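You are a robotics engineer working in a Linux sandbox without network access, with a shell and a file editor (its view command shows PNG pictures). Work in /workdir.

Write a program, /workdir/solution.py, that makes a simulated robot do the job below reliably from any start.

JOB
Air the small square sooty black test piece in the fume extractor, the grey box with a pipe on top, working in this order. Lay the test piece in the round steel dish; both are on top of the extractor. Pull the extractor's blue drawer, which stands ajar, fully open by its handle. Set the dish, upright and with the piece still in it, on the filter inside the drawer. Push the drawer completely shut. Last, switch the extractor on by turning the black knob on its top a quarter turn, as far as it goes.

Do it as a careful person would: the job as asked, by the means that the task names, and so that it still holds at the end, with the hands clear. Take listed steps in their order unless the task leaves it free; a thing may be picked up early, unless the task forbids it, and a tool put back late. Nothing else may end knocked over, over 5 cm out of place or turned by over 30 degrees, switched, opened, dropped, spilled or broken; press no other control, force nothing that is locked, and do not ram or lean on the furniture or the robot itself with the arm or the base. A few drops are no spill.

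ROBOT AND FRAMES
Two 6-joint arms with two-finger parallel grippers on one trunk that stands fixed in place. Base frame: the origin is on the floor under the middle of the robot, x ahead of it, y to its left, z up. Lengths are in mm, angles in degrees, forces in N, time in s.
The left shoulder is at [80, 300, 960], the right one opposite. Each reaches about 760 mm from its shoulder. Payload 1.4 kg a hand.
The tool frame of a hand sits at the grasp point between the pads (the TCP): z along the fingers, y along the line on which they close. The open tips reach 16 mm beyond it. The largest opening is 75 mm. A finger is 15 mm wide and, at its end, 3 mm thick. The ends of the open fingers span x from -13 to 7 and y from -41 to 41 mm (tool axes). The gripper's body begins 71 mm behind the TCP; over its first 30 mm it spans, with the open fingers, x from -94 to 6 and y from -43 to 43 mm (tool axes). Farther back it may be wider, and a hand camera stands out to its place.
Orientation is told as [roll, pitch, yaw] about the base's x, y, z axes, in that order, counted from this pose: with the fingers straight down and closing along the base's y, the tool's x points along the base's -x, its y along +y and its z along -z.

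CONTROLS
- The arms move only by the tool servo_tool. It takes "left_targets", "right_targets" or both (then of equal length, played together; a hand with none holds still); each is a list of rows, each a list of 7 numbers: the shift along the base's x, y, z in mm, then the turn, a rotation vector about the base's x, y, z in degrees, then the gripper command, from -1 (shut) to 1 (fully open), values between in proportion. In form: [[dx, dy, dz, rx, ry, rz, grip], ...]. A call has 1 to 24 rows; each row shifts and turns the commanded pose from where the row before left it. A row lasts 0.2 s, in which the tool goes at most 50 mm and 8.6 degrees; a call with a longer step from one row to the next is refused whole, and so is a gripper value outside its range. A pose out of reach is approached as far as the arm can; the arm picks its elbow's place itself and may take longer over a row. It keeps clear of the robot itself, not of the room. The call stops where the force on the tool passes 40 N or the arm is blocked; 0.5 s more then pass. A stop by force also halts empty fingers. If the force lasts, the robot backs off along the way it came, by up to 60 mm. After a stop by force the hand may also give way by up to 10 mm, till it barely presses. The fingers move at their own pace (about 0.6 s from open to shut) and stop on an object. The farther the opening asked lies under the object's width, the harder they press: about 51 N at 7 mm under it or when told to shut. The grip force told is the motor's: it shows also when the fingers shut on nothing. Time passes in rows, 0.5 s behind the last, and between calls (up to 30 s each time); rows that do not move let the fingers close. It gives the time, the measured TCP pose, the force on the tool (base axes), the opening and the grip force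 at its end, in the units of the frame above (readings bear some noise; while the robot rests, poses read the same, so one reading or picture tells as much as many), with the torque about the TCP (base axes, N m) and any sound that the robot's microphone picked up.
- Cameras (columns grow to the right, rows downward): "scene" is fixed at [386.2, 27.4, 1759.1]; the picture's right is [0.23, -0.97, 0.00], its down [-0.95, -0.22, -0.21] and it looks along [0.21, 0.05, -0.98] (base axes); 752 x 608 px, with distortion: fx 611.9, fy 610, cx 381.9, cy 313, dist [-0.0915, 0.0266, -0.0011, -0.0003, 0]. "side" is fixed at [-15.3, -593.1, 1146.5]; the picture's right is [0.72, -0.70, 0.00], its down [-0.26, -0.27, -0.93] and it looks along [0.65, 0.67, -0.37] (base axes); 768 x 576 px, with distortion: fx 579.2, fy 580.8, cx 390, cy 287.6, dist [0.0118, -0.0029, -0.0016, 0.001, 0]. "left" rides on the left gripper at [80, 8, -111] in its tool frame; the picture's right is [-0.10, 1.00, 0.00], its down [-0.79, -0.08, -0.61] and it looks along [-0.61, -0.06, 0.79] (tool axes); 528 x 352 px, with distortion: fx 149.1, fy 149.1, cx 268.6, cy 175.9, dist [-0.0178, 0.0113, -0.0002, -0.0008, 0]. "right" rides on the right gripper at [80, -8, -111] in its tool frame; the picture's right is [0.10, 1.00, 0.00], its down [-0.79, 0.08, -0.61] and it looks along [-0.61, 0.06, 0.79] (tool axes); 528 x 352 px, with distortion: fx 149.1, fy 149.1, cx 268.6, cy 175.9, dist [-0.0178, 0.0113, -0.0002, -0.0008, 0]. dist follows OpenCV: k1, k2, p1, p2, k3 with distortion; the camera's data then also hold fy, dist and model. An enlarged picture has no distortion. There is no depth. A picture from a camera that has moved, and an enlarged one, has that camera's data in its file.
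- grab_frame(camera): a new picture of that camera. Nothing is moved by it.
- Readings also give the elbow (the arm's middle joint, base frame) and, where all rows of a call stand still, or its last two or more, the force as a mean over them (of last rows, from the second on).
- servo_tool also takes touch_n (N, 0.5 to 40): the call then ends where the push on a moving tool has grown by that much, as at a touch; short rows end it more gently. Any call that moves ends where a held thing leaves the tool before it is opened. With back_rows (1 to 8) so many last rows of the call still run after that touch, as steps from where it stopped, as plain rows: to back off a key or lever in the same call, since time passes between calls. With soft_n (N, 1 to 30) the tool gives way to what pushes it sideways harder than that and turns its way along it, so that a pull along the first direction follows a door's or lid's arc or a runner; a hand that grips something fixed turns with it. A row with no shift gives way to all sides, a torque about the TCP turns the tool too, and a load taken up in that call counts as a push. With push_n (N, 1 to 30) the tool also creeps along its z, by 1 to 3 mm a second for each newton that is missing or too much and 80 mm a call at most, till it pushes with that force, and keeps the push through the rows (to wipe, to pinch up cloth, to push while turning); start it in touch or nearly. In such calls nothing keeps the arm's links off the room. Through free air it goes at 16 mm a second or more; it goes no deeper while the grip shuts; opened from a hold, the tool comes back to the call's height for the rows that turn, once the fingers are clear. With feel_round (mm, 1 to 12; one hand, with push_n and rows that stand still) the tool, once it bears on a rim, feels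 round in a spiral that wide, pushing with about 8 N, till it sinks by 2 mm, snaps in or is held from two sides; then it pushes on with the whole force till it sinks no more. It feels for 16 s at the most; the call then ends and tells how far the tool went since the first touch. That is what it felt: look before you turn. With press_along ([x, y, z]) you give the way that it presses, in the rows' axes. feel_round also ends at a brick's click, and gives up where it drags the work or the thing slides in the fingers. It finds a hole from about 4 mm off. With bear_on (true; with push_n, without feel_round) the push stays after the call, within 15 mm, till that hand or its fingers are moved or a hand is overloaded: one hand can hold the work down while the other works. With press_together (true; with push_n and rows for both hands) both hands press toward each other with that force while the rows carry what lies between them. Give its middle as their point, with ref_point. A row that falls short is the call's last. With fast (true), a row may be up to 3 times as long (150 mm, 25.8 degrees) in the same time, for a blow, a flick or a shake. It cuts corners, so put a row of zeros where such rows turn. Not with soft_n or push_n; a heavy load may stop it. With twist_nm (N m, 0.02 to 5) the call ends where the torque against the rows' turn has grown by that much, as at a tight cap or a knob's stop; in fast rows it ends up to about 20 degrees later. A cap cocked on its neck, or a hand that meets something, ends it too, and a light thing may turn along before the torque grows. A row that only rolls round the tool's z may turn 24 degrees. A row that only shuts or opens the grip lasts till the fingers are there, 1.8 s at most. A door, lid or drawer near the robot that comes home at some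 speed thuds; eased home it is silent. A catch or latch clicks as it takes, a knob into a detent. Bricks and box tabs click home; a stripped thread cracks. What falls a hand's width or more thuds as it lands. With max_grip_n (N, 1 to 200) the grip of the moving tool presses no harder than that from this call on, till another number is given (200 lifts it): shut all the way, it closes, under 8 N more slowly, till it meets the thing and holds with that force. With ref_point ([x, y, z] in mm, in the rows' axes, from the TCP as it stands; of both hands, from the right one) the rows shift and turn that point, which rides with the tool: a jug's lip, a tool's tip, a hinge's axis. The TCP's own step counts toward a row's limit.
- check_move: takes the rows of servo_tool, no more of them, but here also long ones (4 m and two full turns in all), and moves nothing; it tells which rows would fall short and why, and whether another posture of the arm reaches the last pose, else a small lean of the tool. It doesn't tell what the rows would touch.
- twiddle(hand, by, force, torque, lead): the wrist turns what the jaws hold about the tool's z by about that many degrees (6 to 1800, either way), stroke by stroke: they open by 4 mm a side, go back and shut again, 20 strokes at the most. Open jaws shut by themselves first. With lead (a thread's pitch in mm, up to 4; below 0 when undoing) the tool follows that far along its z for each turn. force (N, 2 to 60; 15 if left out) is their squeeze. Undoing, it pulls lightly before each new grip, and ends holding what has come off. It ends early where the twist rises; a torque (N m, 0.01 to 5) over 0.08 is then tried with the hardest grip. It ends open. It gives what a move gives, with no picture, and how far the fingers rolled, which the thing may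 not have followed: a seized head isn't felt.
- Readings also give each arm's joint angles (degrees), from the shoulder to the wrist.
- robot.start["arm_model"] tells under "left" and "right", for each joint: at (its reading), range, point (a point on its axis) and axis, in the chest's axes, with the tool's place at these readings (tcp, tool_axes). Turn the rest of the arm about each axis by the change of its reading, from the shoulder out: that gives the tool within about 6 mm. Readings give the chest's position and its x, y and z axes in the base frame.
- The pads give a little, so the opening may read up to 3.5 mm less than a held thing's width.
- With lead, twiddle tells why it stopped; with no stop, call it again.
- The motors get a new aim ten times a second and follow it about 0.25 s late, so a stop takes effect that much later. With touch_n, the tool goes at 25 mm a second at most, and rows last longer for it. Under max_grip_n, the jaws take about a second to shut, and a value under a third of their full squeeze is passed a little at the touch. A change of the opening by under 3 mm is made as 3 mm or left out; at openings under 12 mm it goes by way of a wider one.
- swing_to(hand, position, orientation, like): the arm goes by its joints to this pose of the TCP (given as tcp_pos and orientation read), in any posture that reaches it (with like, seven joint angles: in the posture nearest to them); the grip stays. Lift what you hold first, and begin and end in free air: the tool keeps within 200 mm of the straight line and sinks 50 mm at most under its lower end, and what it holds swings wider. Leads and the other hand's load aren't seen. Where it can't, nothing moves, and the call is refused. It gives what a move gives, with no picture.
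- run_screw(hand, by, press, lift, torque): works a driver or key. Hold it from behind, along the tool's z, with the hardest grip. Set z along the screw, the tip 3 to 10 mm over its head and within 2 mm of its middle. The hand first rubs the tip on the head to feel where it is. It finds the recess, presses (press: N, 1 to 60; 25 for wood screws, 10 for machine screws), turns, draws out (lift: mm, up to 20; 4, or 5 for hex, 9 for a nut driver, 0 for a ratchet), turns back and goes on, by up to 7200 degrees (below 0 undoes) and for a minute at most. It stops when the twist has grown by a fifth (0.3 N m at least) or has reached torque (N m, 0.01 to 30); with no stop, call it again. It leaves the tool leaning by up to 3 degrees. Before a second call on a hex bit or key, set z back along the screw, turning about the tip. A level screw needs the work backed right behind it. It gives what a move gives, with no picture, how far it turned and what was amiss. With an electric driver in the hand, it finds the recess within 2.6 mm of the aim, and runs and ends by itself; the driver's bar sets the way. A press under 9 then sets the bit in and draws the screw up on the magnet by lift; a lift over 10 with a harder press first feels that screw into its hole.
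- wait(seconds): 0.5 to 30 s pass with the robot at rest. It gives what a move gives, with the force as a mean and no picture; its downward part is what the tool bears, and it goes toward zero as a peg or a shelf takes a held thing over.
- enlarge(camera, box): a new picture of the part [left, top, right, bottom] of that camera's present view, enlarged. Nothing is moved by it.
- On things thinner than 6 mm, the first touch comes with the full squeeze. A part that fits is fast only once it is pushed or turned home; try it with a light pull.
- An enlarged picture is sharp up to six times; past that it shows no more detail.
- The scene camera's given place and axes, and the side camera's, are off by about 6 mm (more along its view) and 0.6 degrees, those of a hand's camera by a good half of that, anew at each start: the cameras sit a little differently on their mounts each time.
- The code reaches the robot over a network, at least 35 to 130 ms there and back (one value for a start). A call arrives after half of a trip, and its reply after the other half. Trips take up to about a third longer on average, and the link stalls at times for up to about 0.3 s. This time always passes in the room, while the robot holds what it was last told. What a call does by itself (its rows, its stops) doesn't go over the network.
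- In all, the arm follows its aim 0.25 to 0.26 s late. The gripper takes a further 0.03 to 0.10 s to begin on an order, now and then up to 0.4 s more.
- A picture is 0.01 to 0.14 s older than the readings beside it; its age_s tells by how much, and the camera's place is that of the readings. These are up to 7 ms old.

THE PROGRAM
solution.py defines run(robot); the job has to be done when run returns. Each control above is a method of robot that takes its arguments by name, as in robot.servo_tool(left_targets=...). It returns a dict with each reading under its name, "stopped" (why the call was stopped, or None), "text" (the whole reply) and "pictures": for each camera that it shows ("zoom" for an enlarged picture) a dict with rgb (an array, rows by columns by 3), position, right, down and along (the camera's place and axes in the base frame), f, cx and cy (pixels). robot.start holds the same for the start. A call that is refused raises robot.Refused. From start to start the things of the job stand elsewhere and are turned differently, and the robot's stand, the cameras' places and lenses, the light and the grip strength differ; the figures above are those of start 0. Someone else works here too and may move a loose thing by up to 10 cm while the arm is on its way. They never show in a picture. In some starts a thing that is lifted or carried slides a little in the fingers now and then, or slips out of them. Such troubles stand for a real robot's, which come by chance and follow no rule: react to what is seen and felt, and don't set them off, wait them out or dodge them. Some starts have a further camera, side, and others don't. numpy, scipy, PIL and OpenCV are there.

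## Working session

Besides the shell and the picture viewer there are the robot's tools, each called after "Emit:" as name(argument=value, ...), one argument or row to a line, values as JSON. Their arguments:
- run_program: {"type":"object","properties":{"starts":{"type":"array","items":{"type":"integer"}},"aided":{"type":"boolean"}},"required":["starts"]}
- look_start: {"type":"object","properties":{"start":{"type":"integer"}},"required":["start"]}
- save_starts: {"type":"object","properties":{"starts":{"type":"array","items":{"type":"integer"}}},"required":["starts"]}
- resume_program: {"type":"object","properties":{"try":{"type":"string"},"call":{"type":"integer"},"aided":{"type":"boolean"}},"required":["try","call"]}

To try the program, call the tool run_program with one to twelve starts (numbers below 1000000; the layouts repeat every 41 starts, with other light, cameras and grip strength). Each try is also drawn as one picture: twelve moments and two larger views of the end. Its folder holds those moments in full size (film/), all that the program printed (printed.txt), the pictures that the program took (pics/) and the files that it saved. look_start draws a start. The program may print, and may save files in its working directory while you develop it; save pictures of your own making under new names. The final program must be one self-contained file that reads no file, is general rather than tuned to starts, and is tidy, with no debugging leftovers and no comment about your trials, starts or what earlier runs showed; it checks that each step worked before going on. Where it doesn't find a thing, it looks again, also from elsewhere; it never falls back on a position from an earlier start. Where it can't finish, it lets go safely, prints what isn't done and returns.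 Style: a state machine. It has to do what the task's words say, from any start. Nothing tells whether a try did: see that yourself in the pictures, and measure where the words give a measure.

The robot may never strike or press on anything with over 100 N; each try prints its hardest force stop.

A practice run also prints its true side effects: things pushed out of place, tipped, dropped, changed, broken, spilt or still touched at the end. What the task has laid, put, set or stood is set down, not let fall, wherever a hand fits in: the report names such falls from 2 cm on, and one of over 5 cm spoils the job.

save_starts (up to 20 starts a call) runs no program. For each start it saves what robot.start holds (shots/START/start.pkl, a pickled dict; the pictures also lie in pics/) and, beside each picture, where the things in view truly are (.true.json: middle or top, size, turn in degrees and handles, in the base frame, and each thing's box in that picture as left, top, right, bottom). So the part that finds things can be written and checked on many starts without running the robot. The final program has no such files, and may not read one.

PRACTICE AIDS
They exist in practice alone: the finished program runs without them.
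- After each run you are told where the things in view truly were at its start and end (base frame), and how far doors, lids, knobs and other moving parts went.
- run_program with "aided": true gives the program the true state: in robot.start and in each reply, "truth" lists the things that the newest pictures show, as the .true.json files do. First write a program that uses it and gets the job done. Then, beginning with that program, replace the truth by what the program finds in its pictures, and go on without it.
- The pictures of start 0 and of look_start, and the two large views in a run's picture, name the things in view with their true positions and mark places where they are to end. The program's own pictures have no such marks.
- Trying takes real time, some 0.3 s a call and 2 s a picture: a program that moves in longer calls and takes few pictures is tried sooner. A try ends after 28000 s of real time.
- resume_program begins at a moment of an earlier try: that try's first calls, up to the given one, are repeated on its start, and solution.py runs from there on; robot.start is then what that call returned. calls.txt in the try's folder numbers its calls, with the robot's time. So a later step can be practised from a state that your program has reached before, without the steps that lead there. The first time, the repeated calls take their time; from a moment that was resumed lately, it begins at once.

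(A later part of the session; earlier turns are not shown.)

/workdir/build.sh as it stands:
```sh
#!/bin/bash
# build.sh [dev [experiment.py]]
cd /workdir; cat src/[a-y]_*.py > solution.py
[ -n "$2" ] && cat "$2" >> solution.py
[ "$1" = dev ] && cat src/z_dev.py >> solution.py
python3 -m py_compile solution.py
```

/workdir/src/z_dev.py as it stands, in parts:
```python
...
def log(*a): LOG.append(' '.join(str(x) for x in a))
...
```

```bash
cd /workdir && cut -c1-300 runs/027_start79/printed.txt | head -30; cat runs/025_start216/solution.py | tail -30; cut -c1-300 runs/004_start0/printed.txt | head -20
```

```text
start [573.3, 65.0, 921.8] [19.9, 59.7, 0.0, 30.6, 76.1, 88.7, 108.0] [-10.2, 3.8, -5.8] [-0.35, -0.9, -0.04] None []
every row is in reach
roll-3 [595.3, 57.7, 937.7] [19.8, 61.3, 0.0, 25.9, 72.8, 88.6, 105.1] [-21.6, 7.1, -8.9] [-0.57, -1.6, 0.02] None []
roll-3 [591.5, 59.1, 895.0] [19.8, 64.7, 0.0, 27.8, 71.4, 88.7, 102.8] [-5.0, 1.2, -4.8] [0.0, -0.12, 0.03] stopped in row 2 (left hand): the force on the tool passed its limit at 40 N (the readings are from after the stop); the commanded pose is now the measured one ['stops so far: 1, the hardest a
roll-3 [589.4, 59.5, 912.9] [19.6, 62.6, 0.0, 28.1, 71.7, 88.0, 100.2] [-27.3, 9.3, -9.2] [-0.06, -0.31, 0.06] None ['stops so far: 1, the hardest at 40 N']
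roll+3 [587.5, 59.9, 899.8] [19.7, 63.9, 0.0, 28.3, 71.8, 88.1, 100.3] [10.9, -4.9, 2.4] [0.07, 0.07, 0.0] stopped in row 1 (left hand): the force on the tool passed its limit at 40 N (the readings are from after the stop); the commanded pose is now the measured one ['stops so far: 2, the hardest at
roll+3 [588.2, 59.7, 902.5] [19.8, 62.0, 0.0, 31.4, 70.2, 88.6, 103.2] [13.8, -4.6, 1.9] [0.01, 0.09, -0.03] None ['stops so far: 2, the hardest at 40 N']
roll+3 [589.7, 60.1, 904.0] [20.1, 60.4, 0.0, 34.4, 68.4, 89.7, 106.3] [11.2, -3.5, 3.0] [0.04, 0.1, -0.05] None ['stops so far: 2, the hardest at 40 N']
in 4 [584.8, 61.8, 901.8] [20.1, 58.1, 0.0, 39.0, 66.4, 89.6, 106.3] [10.4, -3.4, 1.2] [0.02, 0.05, -0.01] None ['stops so far: 2, the hardest at 40 N']
in 4 [580.7, 63.1, 901.3] [20.1, 56.2, 0.0, 42.9, 64.6, 89.6, 106.3] [10.4, -3.8, 1.9] [-0.03, 0.03, -0.06] None ['stops so far: 2, the hardest at 40 N']
in 4 [577.1, 64.6, 901.1] [20.1, 54.6, 0.0, 45.7, 63.3, 89.6, 106.3] [8.6, -2.0, 0.5] [-0.01, 0.04, -0.01] None ['stops so far: 2, the hardest at 40 N']
out 4 [583.4, 61.9, 917.7] [20.1, 54.2, 0.0, 43.4, 63.7, 89.6, 106.3] [-8.4, 4.8, -1.5] [-0.11, -0.06, -0.03] None ['stops so far: 2, the hardest at 40 N']
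out 4 [585.1, 60.7, 915.2] [20.2, 55.7, 0.0, 41.2, 64.9, 89.6, 106.4] [-13.7, 5.4, -3.5] [-0.05, -0.07, -0.07] None ['stops so far: 2, the hardest at 40 N']
out 4 [589.7, 58.8, 914.7] [20.2, 58.0, 0.0, 37.0, 66.7, 89.6, 106.4] [-8.8, 5.3, -2.9] [-0.07, -0.06, -0.04] None ['stops so far: 2, the hardest at 40 N']
out 4 [592.1, 58.7, 912.9] [20.1, 60.2, 0.0, 33.0, 68.9, 89.6, 106.4] [-14.8, 5.6, -3.8] [-0.08, -0.03, -0.03] None ['stops so far: 2, the hardest at 40 N']
def run(robot):
    print('\n'.join(l for l in robot.start['text'].split('\n') if not l.startswith(('right_','chest')))[:1500])
{'position': array([ -15.3, -593.1, 1146.5]), 'right': array([ 0.7178, -0.6963,  0.    ]), 'down': array([-0.2608, -0.2688, -0.9272]), 'along': array([ 0.6456,  0.6655, -0.3745]), 'f': 3420.3, 'cx': 413.6, 'cy': 465.0, 'age_s': 0.089, 'rgb': (576, 768, 3)}
{'position': array([ -15.3, -593.1, 1146.5]), 'right': array([ 0.7178, -0.6963,  0.    ]), 'down': array([-0.2608, -0.2688, -0.9272]), 'along': array([ 0.6456,  0.6655, -0.3745]), 'f': 9069.5, 'cx': 1010.5, 'cy': 680.2, 'age_s': 0.096, 'rgb': (576, 768, 3)}
{'position': array([ -15.3, -593.1, 1146.5]), 'right': array([ 0.7178, -0.6963,  0.    ]), 'down': array([-0.2608, -0.2688, -0.9272]), 'along': array([ 0.6456,  0.6655, -0.3745]), 'f': 1968.8, 'cx': -6.1, 'cy': 330.3, 'age_s': 0.073, 'rgb': (576, 768, 3)}
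{'position': array([ -15.3, -593.1, 1146.5]), 'right': array([ 0.7178, -0.6963,  0.    ]), 'down': array([-0.2608, -0.2688, -0.9272]), 'along': array([ 0.6456,  0.6655, -0.3745]), 'f': 1286.6, 'cx': 301.0, 'cy': 193.7, 'age_s': 0.116, 'rgb': (576, 768, 3)}
{'position': array([ 386.2,   27.4, 1759.1]), 'right': array([ 0.2273, -0.9738,  0.    ]), 'down': array([-0.9511, -0.222 , -0.2149]), 'along': array([ 0.2092,  0.0488, -0.9766]), 'f': 7383.0, 'cx': 700.8, 'cy': 338.9, 'age_s': 0.109, 'rgb': (605, 752, 3)}
{'position': array([ 386.2,   27.4, 1759.1]), 'right': array([ 0.2273, -0.9738,  0.    ]), 'down': array([-0.9511, -0.222 , -0.2149]), 'along': array([ 0.2092,  0.0488, -0.9766]), 'f': 3199.1, 'cx': 254.6, 'cy': 515.9, 'age_s': 0.096, 'rgb': (605, 752, 3)}
{'position': array([ 386.2,   27.4, 1759.1]), 'right': array([ 0.2273, -0.9738,  0.    ]), 'down': array([-0.9511, -0.222 , -0.2149]), 'along': array([ 0.2092,  0.0488, -0.9766]), 'f': 6064.6, 'cx': 1242.1, 'cy': 1482.3, 'age_s': 0.103, 'rgb': (605, 752, 3)}
{'position': array([ 386.2,   27.4, 1759.1]), 'right': array([ 0.2273, -0.9738,  0.    ]), 'down': array([-0.9511, -0.222 , -0.2149]), 'along': array([ 0.2092,  0.0488, -0.9766]), 'f': 2070.2, 'cx': 142.2, 'cy': 175.1, 'age_s': 0.09, 'rgb': (605, 752, 3)}
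{'position': array([ 316.2, -310.2,  996. ]), 'right': array([-0.0979,  0.9951, -0.0094]), 'down': array([0.7863, 0.0831, 0.6122]), 'along': array([ 0.6099,  0.0526, -0.7907]), 'f': 308.3, 'cx': 302.2, 'cy': 95.4, 'age_s': 0.03, 'rgb': (354, 528, 3)}
2.07 times; it has an f, cx and cy of its own ['stopped', 'text', '2.07 times; it has an f, cx and cy of its own', 'truth', 'pictures']
t: 3.1
left_tcp_pos: [394.1, 297.1, 891.4]
left_orientation: [-0.5, 0.7, -0.7]
left_ft_force: [0.3, 0.5, 0.0]
left_mean force: [0.13, -0.2, -0.09]
left_torque: [0.03, 0.01, 0.01]
left_opening: 75.1
left_finger_force: 0.1
left_joint angles: [0.3, 26.4, 0.0, 92.4, 61.9, 89.5, -0.4]
left_elbow: [197.0, 299.0, 1196.0]
```

```bash
cd /workdir && grep -ho "stopped in row.*\|ended.*" runs/*/log.txt | sed 's/[0-9.]\+/N/g' | sort | uniq -c | sort -rn | head -20; grep -h "was stopped" runs/*/printed.txt runs/*/log.txt | sed 's/[0-9.]\+/N/g' | sed 's/.*was stopped//' | sort | uniq -c | sort -rn | cut -c1-500; head -45 runs/023_start216/calls.txt | tr '\n' ';'
```

```text
     10 stopped in row N (left hand): the held thing left the tool; the commanded pose is now the measured one
      3 stopped in row N (right hand): the force on the tool passed its limit at N N (the readings are from after the stop); the commanded pose is now the measured one
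      3 stopped in row N (right hand): the force on the tool passed its limit at N N (the readings are from after the
      3 stopped in row N (left hand): the force on the tool changed by as much as was asked; the commanded pose now lies on the row's line, as far along as the tool got
      1 stopped in row N (left hand): the force on the tool passed its limit at N N (the readings are from after the stop); the commanded pose is now the measured one
      1 stopped in row N (left hand): the force on the tool passed its limit at N N (the readings are from after the 
      7 : stopped in row N (left hand): the held thing left the tool; the commanded pose is now the measured one
      3 : stopped in row N (right hand): the force on the tool passed its limit at N N (the readings are from after the stop); the commanded pose is now the measured one
      1 : {selfNreply['stopped']}")
      1 : stopped in row N (left hand): the force on the tool passed its limit at N N (the readings are from after the stop); the commanded pose is now the measured one
1 0.1 s grab_frame;2 8.7 s servo_tool;3 8.8 s grab_frame;4 11.3 s servo_tool;5 12.1 s servo_tool;6 12.2 s grab_frame;7 14.7 s servo_tool;8 14.8 s enlarge;9 16.6 s enlarge;10 17.1 s enlarge;11 25.0 s servo_tool;12 25.8 s servo_tool;13 26.0 s grab_frame;14 27.6 s servo_tool;15 28.4 s servo_tool;16 28.6 s grab_frame;17 30.3 s servo_tool;18 31.6 s servo_tool;19 33.0 s servo_tool;20 34.3 s servo_tool;21 36.4 s servo_tool;22 39.4 s servo_tool;23 40.3 s servo_tool;24 40.4 s grab_frame;25 45.7 s servo_tool;26 46.5 s servo_tool;27 46.6 s grab_frame;28 49.2 s servo_tool;29 50.7 s servo_tool;30 51.9 s servo_tool;31 53.2 s servo_tool;32 56.1 s servo_tool;33 57.5 s servo_tool;34 59.2 s servo_tool;35 61.1 s servo_tool;36 63.4 s servo_tool;37 67.0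 s servo_tool;38 70.5 s servo_tool;39 70.6 s enlarge;40 70.8 s enlarge;41 71.0 s enlarge;42 75.0 s servo_tool;43 77.2 s servo_tool;44 82.8 s servo_tool;45 83.6 s servo_tool;
```

```bash
cd /workdir && cat > solution.py <<'EOF'
def run(robot):
    print(robot.start['stopped'])
    print(' | '.join(l for l in robot.start['text'].split('\n') if not l.startswith(('right_','chest','left_elbow','left_torque','left joints allow','left_finger')))[:1500])
EOF
```

```text
(no output)
```

Emit:
resume_program(
  try="023_start216",
  call=38,
)

```text
start 216: the program ran to its end; ended at 71 s after 0 calls; force stops 0; side effects: none; picture: runs/028_start216/film.png
truly, at the start (base frame, mm): sooty test piece middle [647.0, 235.0, 804.0], turned 140.0 degrees; steel parts dish middle [683.0, 21.0, 821.0], turned 99.0 degrees; filter drawer middle [582.0, -68.0, 607.0], slid to 60.0 (shut 0.0, open 300.0); used filter middle [658.0, 7.0, 584.0], turned -45.0 degrees; extractor switch middle [552.0, 85.0, 811.0], turned to 0.0 degrees (shut 0.0, open 90.0); fire extinguisher middle [190.0, -615.0, 809.0], turned -135.0 degrees
truly, at the end (base frame, mm): sooty test piece middle [691.0, 18.0, 818.0], turned 155.0 degrees; steel parts dish middle [683.0, 21.0, 821.0], turned 99.0 degrees; filter drawer middle [582.0, -68.0, 607.0], slid to 60.0 (shut 0.0, open 300.0); used filter middle [658.0, 7.0, 584.0], turned -45.0 degrees; extractor switch middle [552.0, 85.0, 811.0], turned to 0.0 degrees (shut 0.0, open 90.0); fire extinguisher middle [190.0, -615.0, 809.0], turned -135.0 degrees
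truly, parts that move: filter drawer slides from 0 (shut) to 300 (open) mm: 60 at the start, 60 to 60 on the way, 60 at the end; extractor switch turns from 0 (shut) to 90 (open) degrees: 0 at the start, 0 to 0 on the way, 0 at the end
None
t: 70.5 | left_tcp_pos: [300.6, 306.4, 969.2] | left_orientation: [0.4, 0.9, -0.2] | left_ft_force: [3.7, -1.5, 1.1] | left_opening: 62.2 | left_joint angles: [-1.0, 3.6, 0.0, 103.5, 73.8, 90.4, -1.2]
```

Emit:
resume_program(
  try="023_start216",
  call=4,
)

```text
start 216: the program ran to its end; ended at 11 s after 0 calls; force stops 0; side effects: none; picture: runs/029_start216/film.png
truly, at the start (base frame, mm): sooty test piece middle [647.0, 235.0, 804.0], turned 140.0 degrees; steel parts dish middle [683.0, 21.0, 821.0], turned 99.0 degrees; filter drawer middle [582.0, -68.0, 607.0], slid to 60.0 (shut 0.0, open 300.0); used filter middle [658.0, 7.0, 584.0], turned -45.0 degrees; extractor switch middle [552.0, 85.0, 811.0], turned to 0.0 degrees (shut 0.0, open 90.0); fire extinguisher middle [190.0, -615.0, 809.0], turned -135.0 degrees
truly, at the end (base frame, mm): sooty test piece middle [647.0, 235.0, 804.0], turned 140.0 degrees; steel parts dish middle [683.0, 21.0, 821.0], turned 99.0 degrees; filter drawer middle [582.0, -68.0, 607.0], slid to 60.0 (shut 0.0, open 300.0); used filter middle [658.0, 7.0, 584.0], turned -45.0 degrees; extractor switch middle [552.0, 85.0, 811.0], turned to 0.0 degrees (shut 0.0, open 90.0); fire extinguisher middle [190.0, -615.0, 809.0], turned -135.0 degrees
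truly, parts that move: filter drawer slides from 0 (shut) to 300 (open) mm: 60 at the start, 60 to 60 on the way, 60 at the end; extractor switch turns from 0 (shut) to 90 (open) degrees: 0 at the start, 0 to 0 on the way, 0 at the end
None
t: 11.3 | left_tcp_pos: [307.0, 302.9, 987.2] | left_orientation: [0.4, 0.0, 0.1] | left_ft_force: [1.4, -0.9, -1.1] | left_opening: 75.0 | left_joint angles: [-0.3, 4.1, 0.0, 98.7, 77.2, 90.4, -0.2]
```

Emit:
resume_program(
  try="023_start216",
  call=64,
)

```text
start 216: the program ran to its end; ended at 119 s after 0 calls; force stops 0; side effects: none; picture: runs/030_start216/film.png
truly, at the start (base frame, mm): sooty test piece middle [647.0, 235.0, 804.0], turned 140.0 degrees; steel parts dish middle [683.0, 21.0, 821.0], turned 99.0 degrees; filter drawer middle [582.0, -68.0, 607.0], slid to 60.0 (shut 0.0, open 300.0); used filter middle [658.0, 7.0, 584.0], turned -45.0 degrees; extractor switch middle [552.0, 85.0, 811.0], turned to 0.0 degrees (shut 0.0, open 90.0); fire extinguisher middle [190.0, -615.0, 809.0], turned -135.0 degrees
truly, at the end (base frame, mm): sooty test piece middle [691.0, 18.0, 818.0], turned 155.0 degrees; steel parts dish middle [683.0, 21.0, 821.0], turned 99.0 degrees; filter drawer middle [412.0, -238.0, 607.0], slid to 300.0 (shut 0.0, open 300.0); used filter middle [488.0, -163.0, 584.0], turned -45.0 degrees; extractor switch middle [552.0, 85.0, 811.0], turned to 0.0 degrees (shut 0.0, open 90.0); fire extinguisher middle [190.0, -615.0, 809.0], turned -135.0 degrees
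truly, parts that move: filter drawer slides from 0 (shut) to 300 (open) mm: 60 at the start, 60 to 300 on the way, 300 at the end; extractor switch turns from 0 (shut) to 90 (open) degrees: 0 at the start, 0 to 0 on the way, 0 at the end
None
t: 118.9 | left_tcp_pos: [301.3, 304.4, 969.2] | left_orientation: [0.4, 1.2, -0.2] | left_ft_force: [-3.5, -0.6, -1.7] | left_mean force: [-3.66, 0.24, -1.92] | left_opening: 28.2 | left_joint angles: [-0.6, 4.0, 0.0, 103.1, 74.1, 90.4, -0.8]
```

Emit:
resume_program(
  try="023_start216",
  call=25,
)

```text
start 216: the program ran to its end; ended at 46 s after 0 calls; force stops 0; side effects: coupon is still touched; picture: runs/031_start216/film.png
truly, at the start (base frame, mm): sooty test piece middle [647.0, 235.0, 804.0], turned 140.0 degrees; steel parts dish middle [683.0, 21.0, 821.0], turned 99.0 degrees; filter drawer middle [582.0, -68.0, 607.0], slid to 60.0 (shut 0.0, open 300.0); used filter middle [658.0, 7.0, 584.0], turned -45.0 degrees; extractor switch middle [552.0, 85.0, 811.0], turned to 0.0 degrees (shut 0.0, open 90.0); fire extinguisher middle [190.0, -615.0, 809.0], turned -135.0 degrees
truly, at the end (base frame, mm): sooty test piece middle [685.0, 23.0, 868.0], turned 156.0 degrees; steel parts dish middle [683.0, 21.0, 821.0], turned 99.0 degrees; filter drawer middle [582.0, -68.0, 607.0], slid to 60.0 (shut 0.0, open 300.0); used filter middle [658.0, 7.0, 584.0], turned -45.0 degrees; extractor switch middle [552.0, 85.0, 811.0], turned to 0.0 degrees (shut 0.0, open 90.0); fire extinguisher middle [190.0, -615.0, 809.0], turned -135.0 degrees
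truly, parts that move: filter drawer slides from 0 (shut) to 300 (open) mm: 60 at the start, 60 to 60 on the way, 60 at the end; extractor switch turns from 0 (shut) to 90 (open) degrees: 0 at the start, 0 to 0 on the way, 0 at the end
None
t: 45.7 | left_tcp_pos: [679.2, 19.3, 894.5] | left_orientation: [0.6, -53.1, -24.1] | left_ft_force: [5.7, -3.2, -0.2] | left_opening: 49.2 | left_joint angles: [24.6, 66.5, 0.0, 35.3, 25.1, 91.0, 0.3]
```

Emit:
resume_program(
  try="023_start216",
  call=28,
)

```text
start 216: the program ran to its end; ended at 49 s after 0 calls; force stops 0; side effects: coupon is still touched; picture: runs/032_start216/film.png
truly, at the start (base frame, mm): sooty test piece middle [647.0, 235.0, 804.0], turned 140.0 degrees; steel parts dish middle [683.0, 21.0, 821.0], turned 99.0 degrees; filter drawer middle [582.0, -68.0, 607.0], slid to 60.0 (shut 0.0, open 300.0); used filter middle [658.0, 7.0, 584.0], turned -45.0 degrees; extractor switch middle [552.0, 85.0, 811.0], turned to 0.0 degrees (shut 0.0, open 90.0); fire extinguisher middle [190.0, -615.0, 809.0], turned -135.0 degrees
truly, at the end (base frame, mm): sooty test piece middle [684.0, 21.0, 825.0], turned 155.0 degrees; steel parts dish middle [683.0, 21.0, 821.0], turned 99.0 degrees; filter drawer middle [582.0, -68.0, 607.0], slid to 60.0 (shut 0.0, open 300.0); used filter middle [658.0, 7.0, 584.0], turned -45.0 degrees; extractor switch middle [552.0, 85.0, 811.0], turned to 0.0 degrees (shut 0.0, open 90.0); fire extinguisher middle [190.0, -615.0, 809.0], turned -135.0 degrees
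truly, parts that move: filter drawer slides from 0 (shut) to 300 (open) mm: 60 at the start, 60 to 60 on the way, 60 at the end; extractor switch turns from 0 (shut) to 90 (open) degrees: 0 at the start, 0 to 0 on the way, 0 at the end
None
t: 49.2 | left_tcp_pos: [677.8, 17.1, 850.5] | left_orientation: [-0.2, -52.7, -23.9] | left_ft_force: [10.0, -5.4, 0.0] | left_opening: 49.2 | left_joint angles: [24.7, 67.8, 0.0, 42.4, 17.1, 90.4, 0.4]
```

Emit:
resume_program(
  try="023_start216",
  call=33,
)

```text
start 216: the program ran to its end; ended at 58 s after 0 calls; force stops 0; side effects: coupon is still touched; picture: runs/033_start216/film.png
truly, at the start (base frame, mm): sooty test piece middle [647.0, 235.0, 804.0], turned 140.0 degrees; steel parts dish middle [683.0, 21.0, 821.0], turned 99.0 degrees; filter drawer middle [582.0, -68.0, 607.0], slid to 60.0 (shut 0.0, open 300.0); used filter middle [658.0, 7.0, 584.0], turned -45.0 degrees; extractor switch middle [552.0, 85.0, 811.0], turned to 0.0 degrees (shut 0.0, open 90.0); fire extinguisher middle [190.0, -615.0, 809.0], turned -135.0 degrees
truly, at the end (base frame, mm): sooty test piece middle [688.0, 19.0, 826.0], turned 155.0 degrees; steel parts dish middle [683.0, 21.0, 821.0], turned 99.0 degrees; filter drawer middle [582.0, -68.0, 607.0], slid to 60.0 (shut 0.0, open 300.0); used filter middle [658.0, 7.0, 584.0], turned -45.0 degrees; extractor switch middle [552.0, 85.0, 811.0], turned to 0.0 degrees (shut 0.0, open 90.0); fire extinguisher middle [190.0, -615.0, 809.0], turned -135.0 degrees
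truly, parts that move: filter drawer slides from 0 (shut) to 300 (open) mm: 60 at the start, 60 to 60 on the way, 60 at the end; extractor switch turns from 0 (shut) to 90 (open) degrees: 0 at the start, 0 to 0 on the way, 0 at the end
None
t: 57.5 | left_tcp_pos: [682.2, 17.2, 850.5] | left_orientation: [-0.6, -54.4, -23.5] | left_ft_force: [5.3, -3.5, 1.2] | left_opening: 49.2 | left_joint angles: [24.5, 67.5, 0.0, 44.3, 13.8, 90.2, 0.6]
```

Emit:
resume_program(
  try="023_start216",
  call=36,
)

```text
start 216: the program ran to its end; ended at 63 s after 0 calls; force stops 0; side effects: none; picture: runs/034_start216/film.png
truly, at the start (base frame, mm): sooty test piece middle [647.0, 235.0, 804.0], turned 140.0 degrees; steel parts dish middle [683.0, 21.0, 821.0], turned 99.0 degrees; filter drawer middle [582.0, -68.0, 607.0], slid to 60.0 (shut 0.0, open 300.0); used filter middle [658.0, 7.0, 584.0], turned -45.0 degrees; extractor switch middle [552.0, 85.0, 811.0], turned to 0.0 degrees (shut 0.0, open 90.0); fire extinguisher middle [190.0, -615.0, 809.0], turned -135.0 degrees
truly, at the end (base frame, mm): sooty test piece middle [691.0, 18.0, 818.0], turned 155.0 degrees; steel parts dish middle [683.0, 21.0, 821.0], turned 99.0 degrees; filter drawer middle [582.0, -68.0, 607.0], slid to 60.0 (shut 0.0, open 300.0); used filter middle [658.0, 7.0, 584.0], turned -45.0 degrees; extractor switch middle [552.0, 85.0, 811.0], turned to 0.0 degrees (shut 0.0, open 90.0); fire extinguisher middle [190.0, -615.0, 809.0], turned -135.0 degrees
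truly, parts that move: filter drawer slides from 0 (shut) to 300 (open) mm: 60 at the start, 60 to 60 on the way, 60 at the end; extractor switch turns from 0 (shut) to 90 (open) degrees: 0 at the start, 0 to 0 on the way, 0 at the end
None
t: 63.4 | left_tcp_pos: [675.1, 20.0, 884.7] | left_orientation: [-0.4, -55.0, -23.7] | left_ft_force: [-2.6, 0.2, -2.1] | left_opening: 62.2 | left_joint angles: [24.5, 62.0, 0.0, 47.5, 15.4, 90.3, 0.5]
```

```bash
cd /workdir && grep -h -B3 -A2 "as far as" runs/0{15,16,17,18,19,20,21,24,26}*/log.txt | cut -c1-260 | head -40
```

```text
grep: runs/017*/log.txt: No such file or directory
```

Emit:
resume_program(
  try="023_start216",
  call=32,
)

```text
start 216: the program ran to its end; ended at 56 s after 0 calls; force stops 0; side effects: coupon is still touched; picture: runs/035_start216/film.png
truly, at the start (base frame, mm): sooty test piece middle [647.0, 235.0, 804.0], turned 140.0 degrees; steel parts dish middle [683.0, 21.0, 821.0], turned 99.0 degrees; filter drawer middle [582.0, -68.0, 607.0], slid to 60.0 (shut 0.0, open 300.0); used filter middle [658.0, 7.0, 584.0], turned -45.0 degrees; extractor switch middle [552.0, 85.0, 811.0], turned to 0.0 degrees (shut 0.0, open 90.0); fire extinguisher middle [190.0, -615.0, 809.0], turned -135.0 degrees
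truly, at the end (base frame, mm): sooty test piece middle [684.0, 20.0, 825.0], turned 155.0 degrees; steel parts dish middle [683.0, 21.0, 821.0], turned 99.0 degrees; filter drawer middle [582.0, -68.0, 607.0], slid to 60.0 (shut 0.0, open 300.0); used filter middle [658.0, 7.0, 584.0], turned -45.0 degrees; extractor switch middle [552.0, 85.0, 811.0], turned to 0.0 degrees (shut 0.0, open 90.0); fire extinguisher middle [190.0, -615.0, 809.0], turned -135.0 degrees
truly, parts that move: filter drawer slides from 0 (shut) to 300 (open) mm: 60 at the start, 60 to 60 on the way, 60 at the end; extractor switch turns from 0 (shut) to 90 (open) degrees: 0 at the start, 0 to 0 on the way, 0 at the end
None
t: 56.1 | left_tcp_pos: [678.9, 19.1, 849.7] | left_orientation: [-0.6, -53.2, -23.5] | left_ft_force: [-16.3, 6.2, -0.6] | left_opening: 49.2 | left_joint angles: [24.4, 67.3, 0.0, 44.0, 15.5, 90.2, 0.6]
```

Emit:
resume_program(
  try="023_start216",
  call=31,
)

```text
start 216: the program ran to its end; ended at 53 s after 0 calls; force stops 0; side effects: coupon is still touched; picture: runs/036_start216/film.png
truly, at the start (base frame, mm): sooty test piece middle [647.0, 235.0, 804.0], turned 140.0 degrees; steel parts dish middle [683.0, 21.0, 821.0], turned 99.0 degrees; filter drawer middle [582.0, -68.0, 607.0], slid to 60.0 (shut 0.0, open 300.0); used filter middle [658.0, 7.0, 584.0], turned -45.0 degrees; extractor switch middle [552.0, 85.0, 811.0], turned to 0.0 degrees (shut 0.0, open 90.0); fire extinguisher middle [190.0, -615.0, 809.0], turned -135.0 degrees
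truly, at the end (base frame, mm): sooty test piece middle [683.0, 21.0, 833.0], turned 155.0 degrees; steel parts dish middle [683.0, 21.0, 821.0], turned 99.0 degrees; filter drawer middle [582.0, -68.0, 607.0], slid to 60.0 (shut 0.0, open 300.0); used filter middle [658.0, 7.0, 584.0], turned -45.0 degrees; extractor switch middle [552.0, 85.0, 811.0], turned to 0.0 degrees (shut 0.0, open 90.0); fire extinguisher middle [190.0, -615.0, 809.0], turned -135.0 degrees
truly, parts that move: filter drawer slides from 0 (shut) to 300 (open) mm: 60 at the start, 60 to 60 on the way, 60 at the end; extractor switch turns from 0 (shut) to 90 (open) degrees: 0 at the start, 0 to 0 on the way, 0 at the end
None
t: 53.2 | left_tcp_pos: [677.2, 17.5, 860.1] | left_orientation: [0.0, -52.9, -24.3] | left_ft_force: [0.2, -0.8, -3.3] | left_opening: 49.2 | left_joint angles: [24.7, 66.8, 0.0, 42.4, 18.0, 90.3, 0.2]
```

Emit:
resume_program(
  try="023_start216",
  call=37,
)

```text
start 216: the program ran to its end; ended at 67 s after 0 calls; force stops 0; side effects: none; picture: runs/037_start216/film.png
truly, at the start (base frame, mm): sooty test piece middle [647.0, 235.0, 804.0], turned 140.0 degrees; steel parts dish middle [683.0, 21.0, 821.0], turned 99.0 degrees; filter drawer middle [582.0, -68.0, 607.0], slid to 60.0 (shut 0.0, open 300.0); used filter middle [658.0, 7.0, 584.0], turned -45.0 degrees; extractor switch middle [552.0, 85.0, 811.0], turned to 0.0 degrees (shut 0.0, open 90.0); fire extinguisher middle [190.0, -615.0, 809.0], turned -135.0 degrees
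truly, at the end (base frame, mm): sooty test piece middle [691.0, 18.0, 818.0], turned 155.0 degrees; steel parts dish middle [683.0, 21.0, 821.0], turned 99.0 degrees; filter drawer middle [582.0, -68.0, 607.0], slid to 60.0 (shut 0.0, open 300.0); used filter middle [658.0, 7.0, 584.0], turned -45.0 degrees; extractor switch middle [552.0, 85.0, 811.0], turned to 0.0 degrees (shut 0.0, open 90.0); fire extinguisher middle [190.0, -615.0, 809.0], turned -135.0 degrees
truly, parts that move: filter drawer slides from 0 (shut) to 300 (open) mm: 60 at the start, 60 to 60 on the way, 60 at the end; extractor switch turns from 0 (shut) to 90 (open) degrees: 0 at the start, 0 to 0 on the way, 0 at the end
None
t: 67.0 | left_tcp_pos: [585.6, 121.3, 953.1] | left_orientation: [-0.1, -41.1, -18.8] | left_ft_force: [5.2, -3.2, 0.3] | left_opening: 62.2 | left_joint angles: [18.8, 36.8, 0.0, 68.8, 33.2, 89.9, 0.0]
```

Emit:
resume_program(
  try="023_start216",
  call=26,
)

```text
start 216: the program ran to its end; ended at 47 s after 0 calls; force stops 0; side effects: coupon is still touched; picture: runs/038_start216/film.png
truly, at the start (base frame, mm): sooty test piece middle [647.0, 235.0, 804.0], turned 140.0 degrees; steel parts dish middle [683.0, 21.0, 821.0], turned 99.0 degrees; filter drawer middle [582.0, -68.0, 607.0], slid to 60.0 (shut 0.0, open 300.0); used filter middle [658.0, 7.0, 584.0], turned -45.0 degrees; extractor switch middle [552.0, 85.0, 811.0], turned to 0.0 degrees (shut 0.0, open 90.0); fire extinguisher middle [190.0, -615.0, 809.0], turned -135.0 degrees
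truly, at the end (base frame, mm): sooty test piece middle [685.0, 23.0, 868.0], turned 156.0 degrees; steel parts dish middle [683.0, 21.0, 821.0], turned 99.0 degrees; filter drawer middle [582.0, -68.0, 607.0], slid to 60.0 (shut 0.0, open 300.0); used filter middle [658.0, 7.0, 584.0], turned -45.0 degrees; extractor switch middle [552.0, 85.0, 811.0], turned to 0.0 degrees (shut 0.0, open 90.0); fire extinguisher middle [190.0, -615.0, 809.0], turned -135.0 degrees
truly, parts that move: filter drawer slides from 0 (shut) to 300 (open) mm: 60 at the start, 60 to 60 on the way, 60 at the end; extractor switch turns from 0 (shut) to 90 (open) degrees: 0 at the start, 0 to 0 on the way, 0 at the end
None
t: 46.5 | left_tcp_pos: [678.9, 19.2, 894.0] | left_orientation: [0.6, -53.1, -24.1] | left_ft_force: [-3.7, 1.2, -1.5] | left_mean force: [-5.01, 2.78, -1.64] | left_opening: 49.2 | left_joint angles: [24.6, 66.5, 0.0, 35.5, 25.0, 91.0, 0.3]
```

Emit:
resume_program(
  try="023_start216",
  call=34,
)

```text
start 216: the program ran to its end; ended at 59 s after 0 calls; force stops 0; side effects: coupon is still touched; picture: runs/039_start216/film.png
truly, at the start (base frame, mm): sooty test piece middle [647.0, 235.0, 804.0], turned 140.0 degrees; steel parts dish middle [683.0, 21.0, 821.0], turned 99.0 degrees; filter drawer middle [582.0, -68.0, 607.0], slid to 60.0 (shut 0.0, open 300.0); used filter middle [658.0, 7.0, 584.0], turned -45.0 degrees; extractor switch middle [552.0, 85.0, 811.0], turned to 0.0 degrees (shut 0.0, open 90.0); fire extinguisher middle [190.0, -615.0, 809.0], turned -135.0 degrees
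truly, at the end (base frame, mm): sooty test piece middle [690.0, 18.0, 826.0], turned 155.0 degrees; steel parts dish middle [683.0, 21.0, 821.0], turned 99.0 degrees; filter drawer middle [582.0, -68.0, 607.0], slid to 60.0 (shut 0.0, open 300.0); used filter middle [658.0, 7.0, 584.0], turned -45.0 degrees; extractor switch middle [552.0, 85.0, 811.0], turned to 0.0 degrees (shut 0.0, open 90.0); fire extinguisher middle [190.0, -615.0, 809.0], turned -135.0 degrees
truly, parts that move: filter drawer slides from 0 (shut) to 300 (open) mm: 60 at the start, 60 to 60 on the way, 60 at the end; extractor switch turns from 0 (shut) to 90 (open) degrees: 0 at the start, 0 to 0 on the way, 0 at the end
None
t: 59.2 | left_tcp_pos: [683.8, 16.4, 850.1] | left_orientation: [-0.5, -55.2, -23.5] | left_ft_force: [6.8, -4.3, 2.7] | left_opening: 49.2 | left_joint angles: [24.5, 67.5, 0.0, 44.9, 12.5, 90.2, 0.5]
```

Emit:
resume_program(
  try="023_start216",
  call=22,
)

```text
start 216: the program ran to its end; ended at 40 s after 0 calls; force stops 0; side effects: coupon is still touched; picture: runs/040_start216/film.png
truly, at the start (base frame, mm): sooty test piece middle [647.0, 235.0, 804.0], turned 140.0 degrees; steel parts dish middle [683.0, 21.0, 821.0], turned 99.0 degrees; filter drawer middle [582.0, -68.0, 607.0], slid to 60.0 (shut 0.0, open 300.0); used filter middle [658.0, 7.0, 584.0], turned -45.0 degrees; extractor switch middle [552.0, 85.0, 811.0], turned to 0.0 degrees (shut 0.0, open 90.0); fire extinguisher middle [190.0, -615.0, 809.0], turned -135.0 degrees
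truly, at the end (base frame, mm): sooty test piece middle [647.0, 236.0, 821.0], turned 140.0 degrees; steel parts dish middle [683.0, 21.0, 821.0], turned 99.0 degrees; filter drawer middle [582.0, -68.0, 607.0], slid to 60.0 (shut 0.0, open 300.0); used filter middle [658.0, 7.0, 584.0], turned -45.0 degrees; extractor switch middle [552.0, 85.0, 811.0], turned to 0.0 degrees (shut 0.0, open 90.0); fire extinguisher middle [190.0, -615.0, 809.0], turned -135.0 degrees
truly, parts that move: filter drawer slides from 0 (shut) to 300 (open) mm: 60 at the start, 60 to 60 on the way, 60 at the end; extractor switch turns from 0 (shut) to 90 (open) degrees: 0 at the start, 0 to 0 on the way, 0 at the end
None
t: 39.4 | left_tcp_pos: [647.2, 237.5, 843.0] | left_orientation: [2.7, -34.3, -40.7] | left_ft_force: [2.3, -1.1, -3.1] | left_opening: 49.2 | left_joint angles: [3.3, 61.0, 0.0, 47.1, 41.9, 72.3, -31.7]
```

Emit:
resume_program(
  try="023_start216",
  call=21,
)

```text
start 216: the program ran to its end; ended at 36 s after 0 calls; force stops 0; side effects: coupon is still touched; picture: runs/041_start216/film.png
truly, at the start (base frame, mm): sooty test piece middle [647.0, 235.0, 804.0], turned 140.0 degrees; steel parts dish middle [683.0, 21.0, 821.0], turned 99.0 degrees; filter drawer middle [582.0, -68.0, 607.0], slid to 60.0 (shut 0.0, open 300.0); used filter middle [658.0, 7.0, 584.0], turned -45.0 degrees; extractor switch middle [552.0, 85.0, 811.0], turned to 0.0 degrees (shut 0.0, open 90.0); fire extinguisher middle [190.0, -615.0, 809.0], turned -135.0 degrees
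truly, at the end (base frame, mm): sooty test piece middle [647.0, 234.0, 804.0], turned 140.0 degrees; steel parts dish middle [683.0, 21.0, 821.0], turned 99.0 degrees; filter drawer middle [582.0, -68.0, 607.0], slid to 60.0 (shut 0.0, open 300.0); used filter middle [658.0, 7.0, 584.0], turned -45.0 degrees; extractor switch middle [552.0, 85.0, 811.0], turned to 0.0 degrees (shut 0.0, open 90.0); fire extinguisher middle [190.0, -615.0, 809.0], turned -135.0 degrees
truly, parts that move: filter drawer slides from 0 (shut) to 300 (open) mm: 60 at the start, 60 to 60 on the way, 60 at the end; extractor switch turns from 0 (shut) to 90 (open) degrees: 0 at the start, 0 to 0 on the way, 0 at the end
None
t: 36.4 | left_tcp_pos: [647.3, 237.0, 822.9] | left_orientation: [2.6, -34.6, -40.7] | left_ft_force: [2.9, -1.2, 4.9] | left_mean force: [3.27, -0.27, 5.02] | left_opening: 49.2 | left_joint angles: [3.3, 61.7, 0.0, 50.4, 37.7, 72.0, -31.7]
```

```bash
cd /workdir && ./build.sh; for r in 026_start134 026_start41 026_start52 026_start79 026_start93; do echo $r; grep -h "resid\|==" runs/$r/log.txt | grep -v let_go | awk '{ $1=$1; print }' | sed 's/resid //; s/, / /g' | cut -d']' -f1,2 | tail -7; done; grep -h "as far as" runs/*/printed.txt runs/*/log.txt | cut -c1-420 | head -4
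```

```text
026_start134
#95 r - [-0.1 -0.4 0.1 0.1 -0.2 0.2] [0.1 -1.0 0.9 -0.3 -0.1 0.1
#98 r - [0.4 -0.4 0.1 -0.0 -0.5 -0.2] [1.0 0.1 0.9 -0.5 -0.1 0.0
#116 r - [0.1 0.3 -0.6 -0.3 -0.1 -0.1] [3.6 0.3 0.8 -0.1 -0.6 0.1
[278s] == turn_knob
#119 l - [-0.1 0.6 -1.3 3.9 0.0 0.3] [-11.6 3.5 -0.7 1.1 2.9 0.2
#122 l - [-0.1 0.6 -1.5 3.0 0.0 0.3] [-7.7 2.1 0.8 0.7 1.9 0.2
#138 l - [-0.1 0.6 -0.6 0.5 0.1 -0.1] [0.5 -0.3 0.3 0.1 0.5 -0.2
026_start41
#127 l - [-0.1 -0.4 1.7 -1.4 0.1 0.2] [0.7 -1.3 -3.6 0.0 -0.1 0.0
#130 l - [-0.1 0.2 -0.9 -0.5 0.1 0.2] [4.9 -2.4 2.8 -0.2 -1.2 0.0
[307s] == turn_knob
#143 l - [-0.0 -0.6 1.0 -0.4 0.2 0.2] [-2.9 0.3 -1.5 0.2 0.0 0.2
#145 l - [-0.0 -0.6 2.6 -1.3 0.2 0.2] [-1.9 0.9 -6.7 0.3 0.6 0.2
#148 l - [-0.0 -0.6 1.8 -1.3 0.2 0.2] [0.0 0.3 -2.9 0.1 -0.1 0.2
#164 l - [0.0 -0.0 -0.2 0.0 -0.3 -0.1] [0.6 -0.7 0.9 -0.3 -0.2 -0.1
026_start52
#101 r - [-0.5 -0.3 0.3 0.2 0.1 0.8] [-2.4 -1.3 0.7 -0.1 0.0 0.3
#104 r - [-0.1 -0.3 0.3 0.2 0.0 0.4] [-2.0 -0.1 0.9 -0.0 0.1 0.2
#123 r - [-0.1 -0.2 0.1 -0.1 0.1 -0.1] [-0.0 0.0 0.4 0.1 -0.2 -0.1
[280s] == turn_knob
#126 l - [0.1 0.2 -0.8 4.3 -0.1 0.0] [-14.2 5.8 -0.6 1.2 3.5 0.1
#129 l - [0.1 0.2 -1.1 3.1 -0.1 0.0] [-8.7 3.8 2.3 0.7 2.1 0.1
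#148 l - [0.1 0.5 0.5 0.1 -0.1 -0.1] [-2.3 -0.1 -3.7 -0.1 1.1 -0.0
026_start79
#101 r - [0.1 -0.2 0.5 0.4 -0.2 -0.1] [-4.2 1.5 -0.2 0.1 0.7 -0.1
#104 r - [0.1 -0.2 0.3 0.4 -0.2 -0.1] [-3.0 1.0 0.0 0.1 0.6 -0.1
#123 r - [0.1 0.3 -0.7 -0.2 -0.0 -0.0] [4.0 0.3 1.5 -0.0 -0.6 0.0
[294s] == turn_knob
#127 l - [0.0 0.2 -2.7 8.5 -0.0 0.1] [-24.7 9.4 4.6 2.0 5.6 0.1
#131 l - [0.0 0.2 -1.3 6.3 -0.0 0.1] [-20.3 7.5 0.3 1.7 4.9 0.1
#146 l - [0.3 -0.4 -0.7 0.7 -0.2 -0.3] [-0.5 0.7 4.8 -0.2 -0.4 -0.0
026_start93
#93 r - [-0.5 -0.4 0.4 0.3 0.7 0.6] [-2.4 0.4 1.6 0.5 -0.1 0.3
#96 r - [-0.2 -0.2 0.2 0.3 -0.0 0.2] [-1.4 -0.5 0.5 -0.0 0.2 -0.0
#115 r - [0.1 -0.2 -0.1 -0.2 -0.1 -0.0] [1.2 0.2 1.1 -0.1 -0.5 0.0
[262s] == turn_knob
#118 l - [0.1 0.3 -1.2 3.4 -0.0 -0.1] [-9.4 4.9 0.7 0.9 2.4 0.1
#121 l - [0.1 0.3 -1.2 4.7 -0.0 -0.1] [-14.6 6.6 0.4 1.3 3.6 0.1
#140 l - [-0.1 -0.3 0.1 0.2 -0.0 -0.5] [-1.5 0.1 0.9 0.0 0.0 -0.6
right hand out of reach, approached as far as the arm can: row 1 (row 1: the arm would meet the robot's body; short by 3.0 mm and 0.0 degrees)
```

```bash
cd /workdir && cat > solution.py <<'EOF'
def run(robot):
    print(robot.start['stopped'])
    print(' | '.join(l for l in robot.start['text'].split('\n') if not l.startswith(('right_','chest','left_elbow','left_torque','left joints allow','left_finger')))[:1500])
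    g = 2 * 62 / 75 - 1
    for rows in ([[0, 0, 11, 0, 0, 0, g]] * 5, [[-20, 9, 0, 0, 0, 0, g]] * 5):
        r = robot.servo_tool(left_targets=rows)
        print(r['left_tcp_pos'], r['left_orientation'], r['left_joint angles'], r['stopped'])
EOF
```

```text
(no output)
```

Emit:
resume_program(
  try="023_start216",
  call=35,
)

```text
start 216: the program ran to its end; ended at 65 s after 2 calls; force stops 0; side effects: none; picture: runs/042_start216/film.png
truly, at the start (base frame, mm): sooty test piece middle [647.0, 235.0, 804.0], turned 140.0 degrees; steel parts dish middle [683.0, 21.0, 821.0], turned 99.0 degrees; filter drawer middle [582.0, -68.0, 607.0], slid to 60.0 (shut 0.0, open 300.0); used filter middle [658.0, 7.0, 584.0], turned -45.0 degrees; extractor switch middle [552.0, 85.0, 811.0], turned to 0.0 degrees (shut 0.0, open 90.0); fire extinguisher middle [190.0, -615.0, 809.0], turned -135.0 degrees
truly, at the end (base frame, mm): sooty test piece middle [691.0, 18.0, 818.0], turned 155.0 degrees; steel parts dish middle [683.0, 21.0, 821.0], turned 99.0 degrees; filter drawer middle [582.0, -68.0, 607.0], slid to 60.0 (shut 0.0, open 300.0); used filter middle [658.0, 7.0, 584.0], turned -45.0 degrees; extractor switch middle [552.0, 85.0, 811.0], turned to 0.0 degrees (shut 0.0, open 90.0); fire extinguisher middle [190.0, -615.0, 809.0], turned -135.0 degrees
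truly, parts that move: filter drawer slides from 0 (shut) to 300 (open) mm: 60 at the start, 60 to 60 on the way, 60 at the end; extractor switch turns from 0 (shut) to 90 (open) degrees: 0 at the start, 0 to 0 on the way, 0 at the end
None
t: 61.1 | left_tcp_pos: [683.6, 15.7, 851.1] | left_orientation: [-0.5, -55.3, -23.6] | left_ft_force: [0.8, -1.3, -0.1] | left_mean force: [1.3, -0.62, -0.39] | left_opening: 62.2 | left_joint angles: [24.5, 67.3, 0.0, 45.1, 12.4, 90.3, 0.5] | left hand out of reach, approached as far as the arm can: row 1 (row 1: the arm is stretched; short by 0.0 mm and 3.0 degrees)
[674.6, 19.3, 873.3] [-0.4, -54.3, -23.7] [24.6, 63.3, 0.0, 47.2, 15.3, 90.3, 0.5] None
[576.3, 64.9, 879.6] [-0.5, -54.4, -23.5] [24.5, 35.9, 0.0, 95.9, -6.2, 90.3, 0.6] None
```

Emit:
resume_program(
  try="023_start216",
  call=29,
)

```text
start 216: the program ran to its end; ended at 54 s after 2 calls; force stops 0; side effects: none; picture: runs/043_start216/film.png
truly, at the start (base frame, mm): sooty test piece middle [647.0, 235.0, 804.0], turned 140.0 degrees; steel parts dish middle [683.0, 21.0, 821.0], turned 99.0 degrees; filter drawer middle [582.0, -68.0, 607.0], slid to 60.0 (shut 0.0, open 300.0); used filter middle [658.0, 7.0, 584.0], turned -45.0 degrees; extractor switch middle [552.0, 85.0, 811.0], turned to 0.0 degrees (shut 0.0, open 90.0); fire extinguisher middle [190.0, -615.0, 809.0], turned -135.0 degrees
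truly, at the end (base frame, mm): sooty test piece middle [679.0, 22.0, 818.0], turned 155.0 degrees; steel parts dish middle [683.0, 21.0, 821.0], turned 99.0 degrees; filter drawer middle [582.0, -68.0, 607.0], slid to 60.0 (shut 0.0, open 300.0); used filter middle [658.0, 7.0, 584.0], turned -45.0 degrees; extractor switch middle [552.0, 85.0, 811.0], turned to 0.0 degrees (shut 0.0, open 90.0); fire extinguisher middle [190.0, -615.0, 809.0], turned -135.0 degrees
truly, parts that move: filter drawer slides from 0 (shut) to 300 (open) mm: 60 at the start, 60 to 60 on the way, 60 at the end; extractor switch turns from 0 (shut) to 90 (open) degrees: 0 at the start, 0 to 0 on the way, 0 at the end
None
t: 50.7 | left_tcp_pos: [673.5, 19.5, 853.7] | left_orientation: [-0.5, -51.2, -23.8] | left_ft_force: [14.5, -7.4, -3.1] | left_opening: 49.2 | left_joint angles: [24.6, 67.4, 0.0, 41.5, 19.9, 90.1, 0.5]
[683.1, 15.7, 946.0] [-0.6, -56.2, -23.8] [24.5, 67.0, 0.0, 24.6, 32.1, 90.0, 0.4] None
[580.4, 62.3, 924.5] [-0.5, -53.0, -23.7] [24.5, 33.6, 0.0, 87.7, 5.7, 90.1, 0.5] None
```

Emit:
resume_program(
  try="023_start216",
  call=34,
)

```text
start 216: the program ran to its end; ended at 63 s after 2 calls; force stops 0; side effects: none; picture: runs/044_start216/film.png
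truly, at the start (base frame, mm): sooty test piece middle [647.0, 235.0, 804.0], turned 140.0 degrees; steel parts dish middle [683.0, 21.0, 821.0], turned 99.0 degrees; filter drawer middle [582.0, -68.0, 607.0], slid to 60.0 (shut 0.0, open 300.0); used filter middle [658.0, 7.0, 584.0], turned -45.0 degrees; extractor switch middle [552.0, 85.0, 811.0], turned to 0.0 degrees (shut 0.0, open 90.0); fire extinguisher middle [190.0, -615.0, 809.0], turned -135.0 degrees
truly, at the end (base frame, mm): sooty test piece middle [691.0, 18.0, 818.0], turned 155.0 degrees; steel parts dish middle [683.0, 21.0, 821.0], turned 99.0 degrees; filter drawer middle [582.0, -68.0, 607.0], slid to 60.0 (shut 0.0, open 300.0); used filter middle [658.0, 7.0, 584.0], turned -45.0 degrees; extractor switch middle [552.0, 85.0, 811.0], turned to 0.0 degrees (shut 0.0, open 90.0); fire extinguisher middle [190.0, -615.0, 809.0], turned -135.0 degrees
truly, parts that move: filter drawer slides from 0 (shut) to 300 (open) mm: 60 at the start, 60 to 60 on the way, 60 at the end; extractor switch turns from 0 (shut) to 90 (open) degrees: 0 at the start, 0 to 0 on the way, 0 at the end
None
t: 59.2 | left_tcp_pos: [683.8, 16.4, 850.1] | left_orientation: [-0.5, -55.2, -23.5] | left_ft_force: [6.8, -4.3, 2.7] | left_opening: 49.2 | left_joint angles: [24.5, 67.5, 0.0, 44.9, 12.5, 90.2, 0.5]
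[676.5, 20.0, 888.0] [-0.5, -52.5, -23.6] [24.4, 66.0, 0.0, 37.3, 24.2, 90.2, 0.5] None
[576.9, 64.3, 881.5] [-0.5, -51.4, -23.6] [24.5, 36.9, 0.0, 91.5, 0.2, 90.3, 0.6] None
```

Emit:
resume_program(
  try="023_start216",
  call=30,
)

```text
start 216: the program ran to its end; ended at 55 s after 2 calls; force stops 0; side effects: none; picture: runs/045_start216/film.png
truly, at the start (base frame, mm): sooty test piece middle [647.0, 235.0, 804.0], turned 140.0 degrees; steel parts dish middle [683.0, 21.0, 821.0], turned 99.0 degrees; filter drawer middle [582.0, -68.0, 607.0], slid to 60.0 (shut 0.0, open 300.0); used filter middle [658.0, 7.0, 584.0], turned -45.0 degrees; extractor switch middle [552.0, 85.0, 811.0], turned to 0.0 degrees (shut 0.0, open 90.0); fire extinguisher middle [190.0, -615.0, 809.0], turned -135.0 degrees
truly, at the end (base frame, mm): sooty test piece middle [681.0, 22.0, 818.0], turned 155.0 degrees; steel parts dish middle [683.0, 21.0, 821.0], turned 99.0 degrees; filter drawer middle [582.0, -68.0, 607.0], slid to 60.0 (shut 0.0, open 300.0); used filter middle [658.0, 7.0, 584.0], turned -45.0 degrees; extractor switch middle [552.0, 85.0, 811.0], turned to 0.0 degrees (shut 0.0, open 90.0); fire extinguisher middle [190.0, -615.0, 809.0], turned -135.0 degrees
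truly, parts that move: filter drawer slides from 0 (shut) to 300 (open) mm: 60 at the start, 60 to 60 on the way, 60 at the end; extractor switch turns from 0 (shut) to 90 (open) degrees: 0 at the start, 0 to 0 on the way, 0 at the end
None
t: 51.9 | left_tcp_pos: [675.6, 21.5, 855.1] | left_orientation: [0.0, -51.8, -24.1] | left_ft_force: [13.6, -7.6, -2.7] | left_opening: 49.2 | left_joint angles: [24.4, 67.0, 0.0, 42.4, 18.8, 90.2, 0.2]
[683.1, 16.0, 949.3] [0.0, -57.2, -24.3] [24.6, 64.5, 0.0, 29.5, 28.8, 90.3, 0.2] None
[584.5, 60.6, 933.9] [0.0, -55.4, -24.2] [24.6, 32.8, 0.0, 88.3, 3.5, 90.4, 0.2] None
```

```bash
cd /workdir && ./build.sh && cat > my/rs2.py <<'EOF'
import glob,re,sys,numpy as np
R=[]
for f in sorted(sum([glob.glob(f'/workdir/runs/{p}*/log.txt') for p in sys.argv[1:]],[])):
    q=None
    for l in open(f):
        m=re.search(r' q(\[[^\]]*\])',l)
        if m: q=eval(m.group(1))
        if ' resid ' in l:
            a=[eval(x) for x in re.findall(r'\[[^\]]*\]',l)]
            R.append((l.split()[3],q[2],np.linalg.norm(a[1][:3]),np.linalg.norm(a[1][3:]),np.linalg.norm(a[2][:3]),f.split('/')[-2],l.split()[0]))
for load in ('-','piece','dish/piece'):
  for lo,hi in((0,40),(40,50),(50,70),(70,200)):
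    s=[r for r in R if r[0]==load and lo<=r[1]<hi]
    if s: print(load,lo,hi,len(s),*[np.percentile([r[k] for r in s],[50,90,100]).round(1) for k in(2,3,4)])
print(sorted([r for r in R if r[0]=='-' and r[1]>=45],key=lambda r:-r[2])[:5])
EOF
python3 my/rs2.py 026
```

```text
- 0 40 21 [ 4.7 16.  26.8] [0.7 3.8 5.9] [ 6.8 19.2 27. ]
- 40 50 15 [1.7 2.6 5. ] [0.2 0.4 0.6] [2.6 5.3 6.2]
- 50 70 17 [1.7 2.5 4.2] [0.2 0.5 0.9] [2.8 4.3 6.1]
- 70 200 84 [1.5 4.3 8.9] [0.3 0.7 1.2] [3.3 6.  9.8]
piece 0 40 2 [2.9 4.1 4.4] [0.6 1.  1. ] [7.3 8.4 8.7]
piece 40 50 4 [3.2 4.1 4.5] [0.8 0.9 0.9] [ 4.2  9.7 11.5]
piece 50 70 1 [2. 2. 2.] [0.4 0.4 0.4] [13.6 13.6 13.6]
piece 70 200 1 [3.1 3.1 3.1] [0.1 0.1 0.1] [3.5 3.5 3.5]
dish/piece 40 50 1 [7. 7. 7.] [1.7 1.7 1.7] [5.9 5.9 5.9]
dish/piece 50 70 12 [16.2 23.1 25.6] [2.6 3.3 3.6] [ 4.8 10.3 13. ]
dish/piece 70 200 3 [21.3 23.2 23.7] [3.2 3.5 3.5] [5.4 6.7 7. ]
[('-', 98, np.float64(8.945948803788227), np.float64(1.03440804327886), np.float64(9.585405573057406), '026_start51', '#125'), ('-', 98, np.float64(6.3655321851358195), np.float64(0.9273618495495705), np.float64(8.690799733051039), '026_start47', '#147'), ('-', 99, np.float64(5.304714883949937), np.float64(1.1090536506409419), np.float64(4.925444142409901), '026_start52', '#97'), ('-', 98, np.float64(5.097057974949863), np.float64(0.9055385138137417), np.float64(6.905794668247818), '026_start50', '#119'), ('-', 49, np.float64(5.024937810560445), np.float64(0.6000000000000001), np.float64(1.1224972160321824), '026_start51', '#41')]
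```

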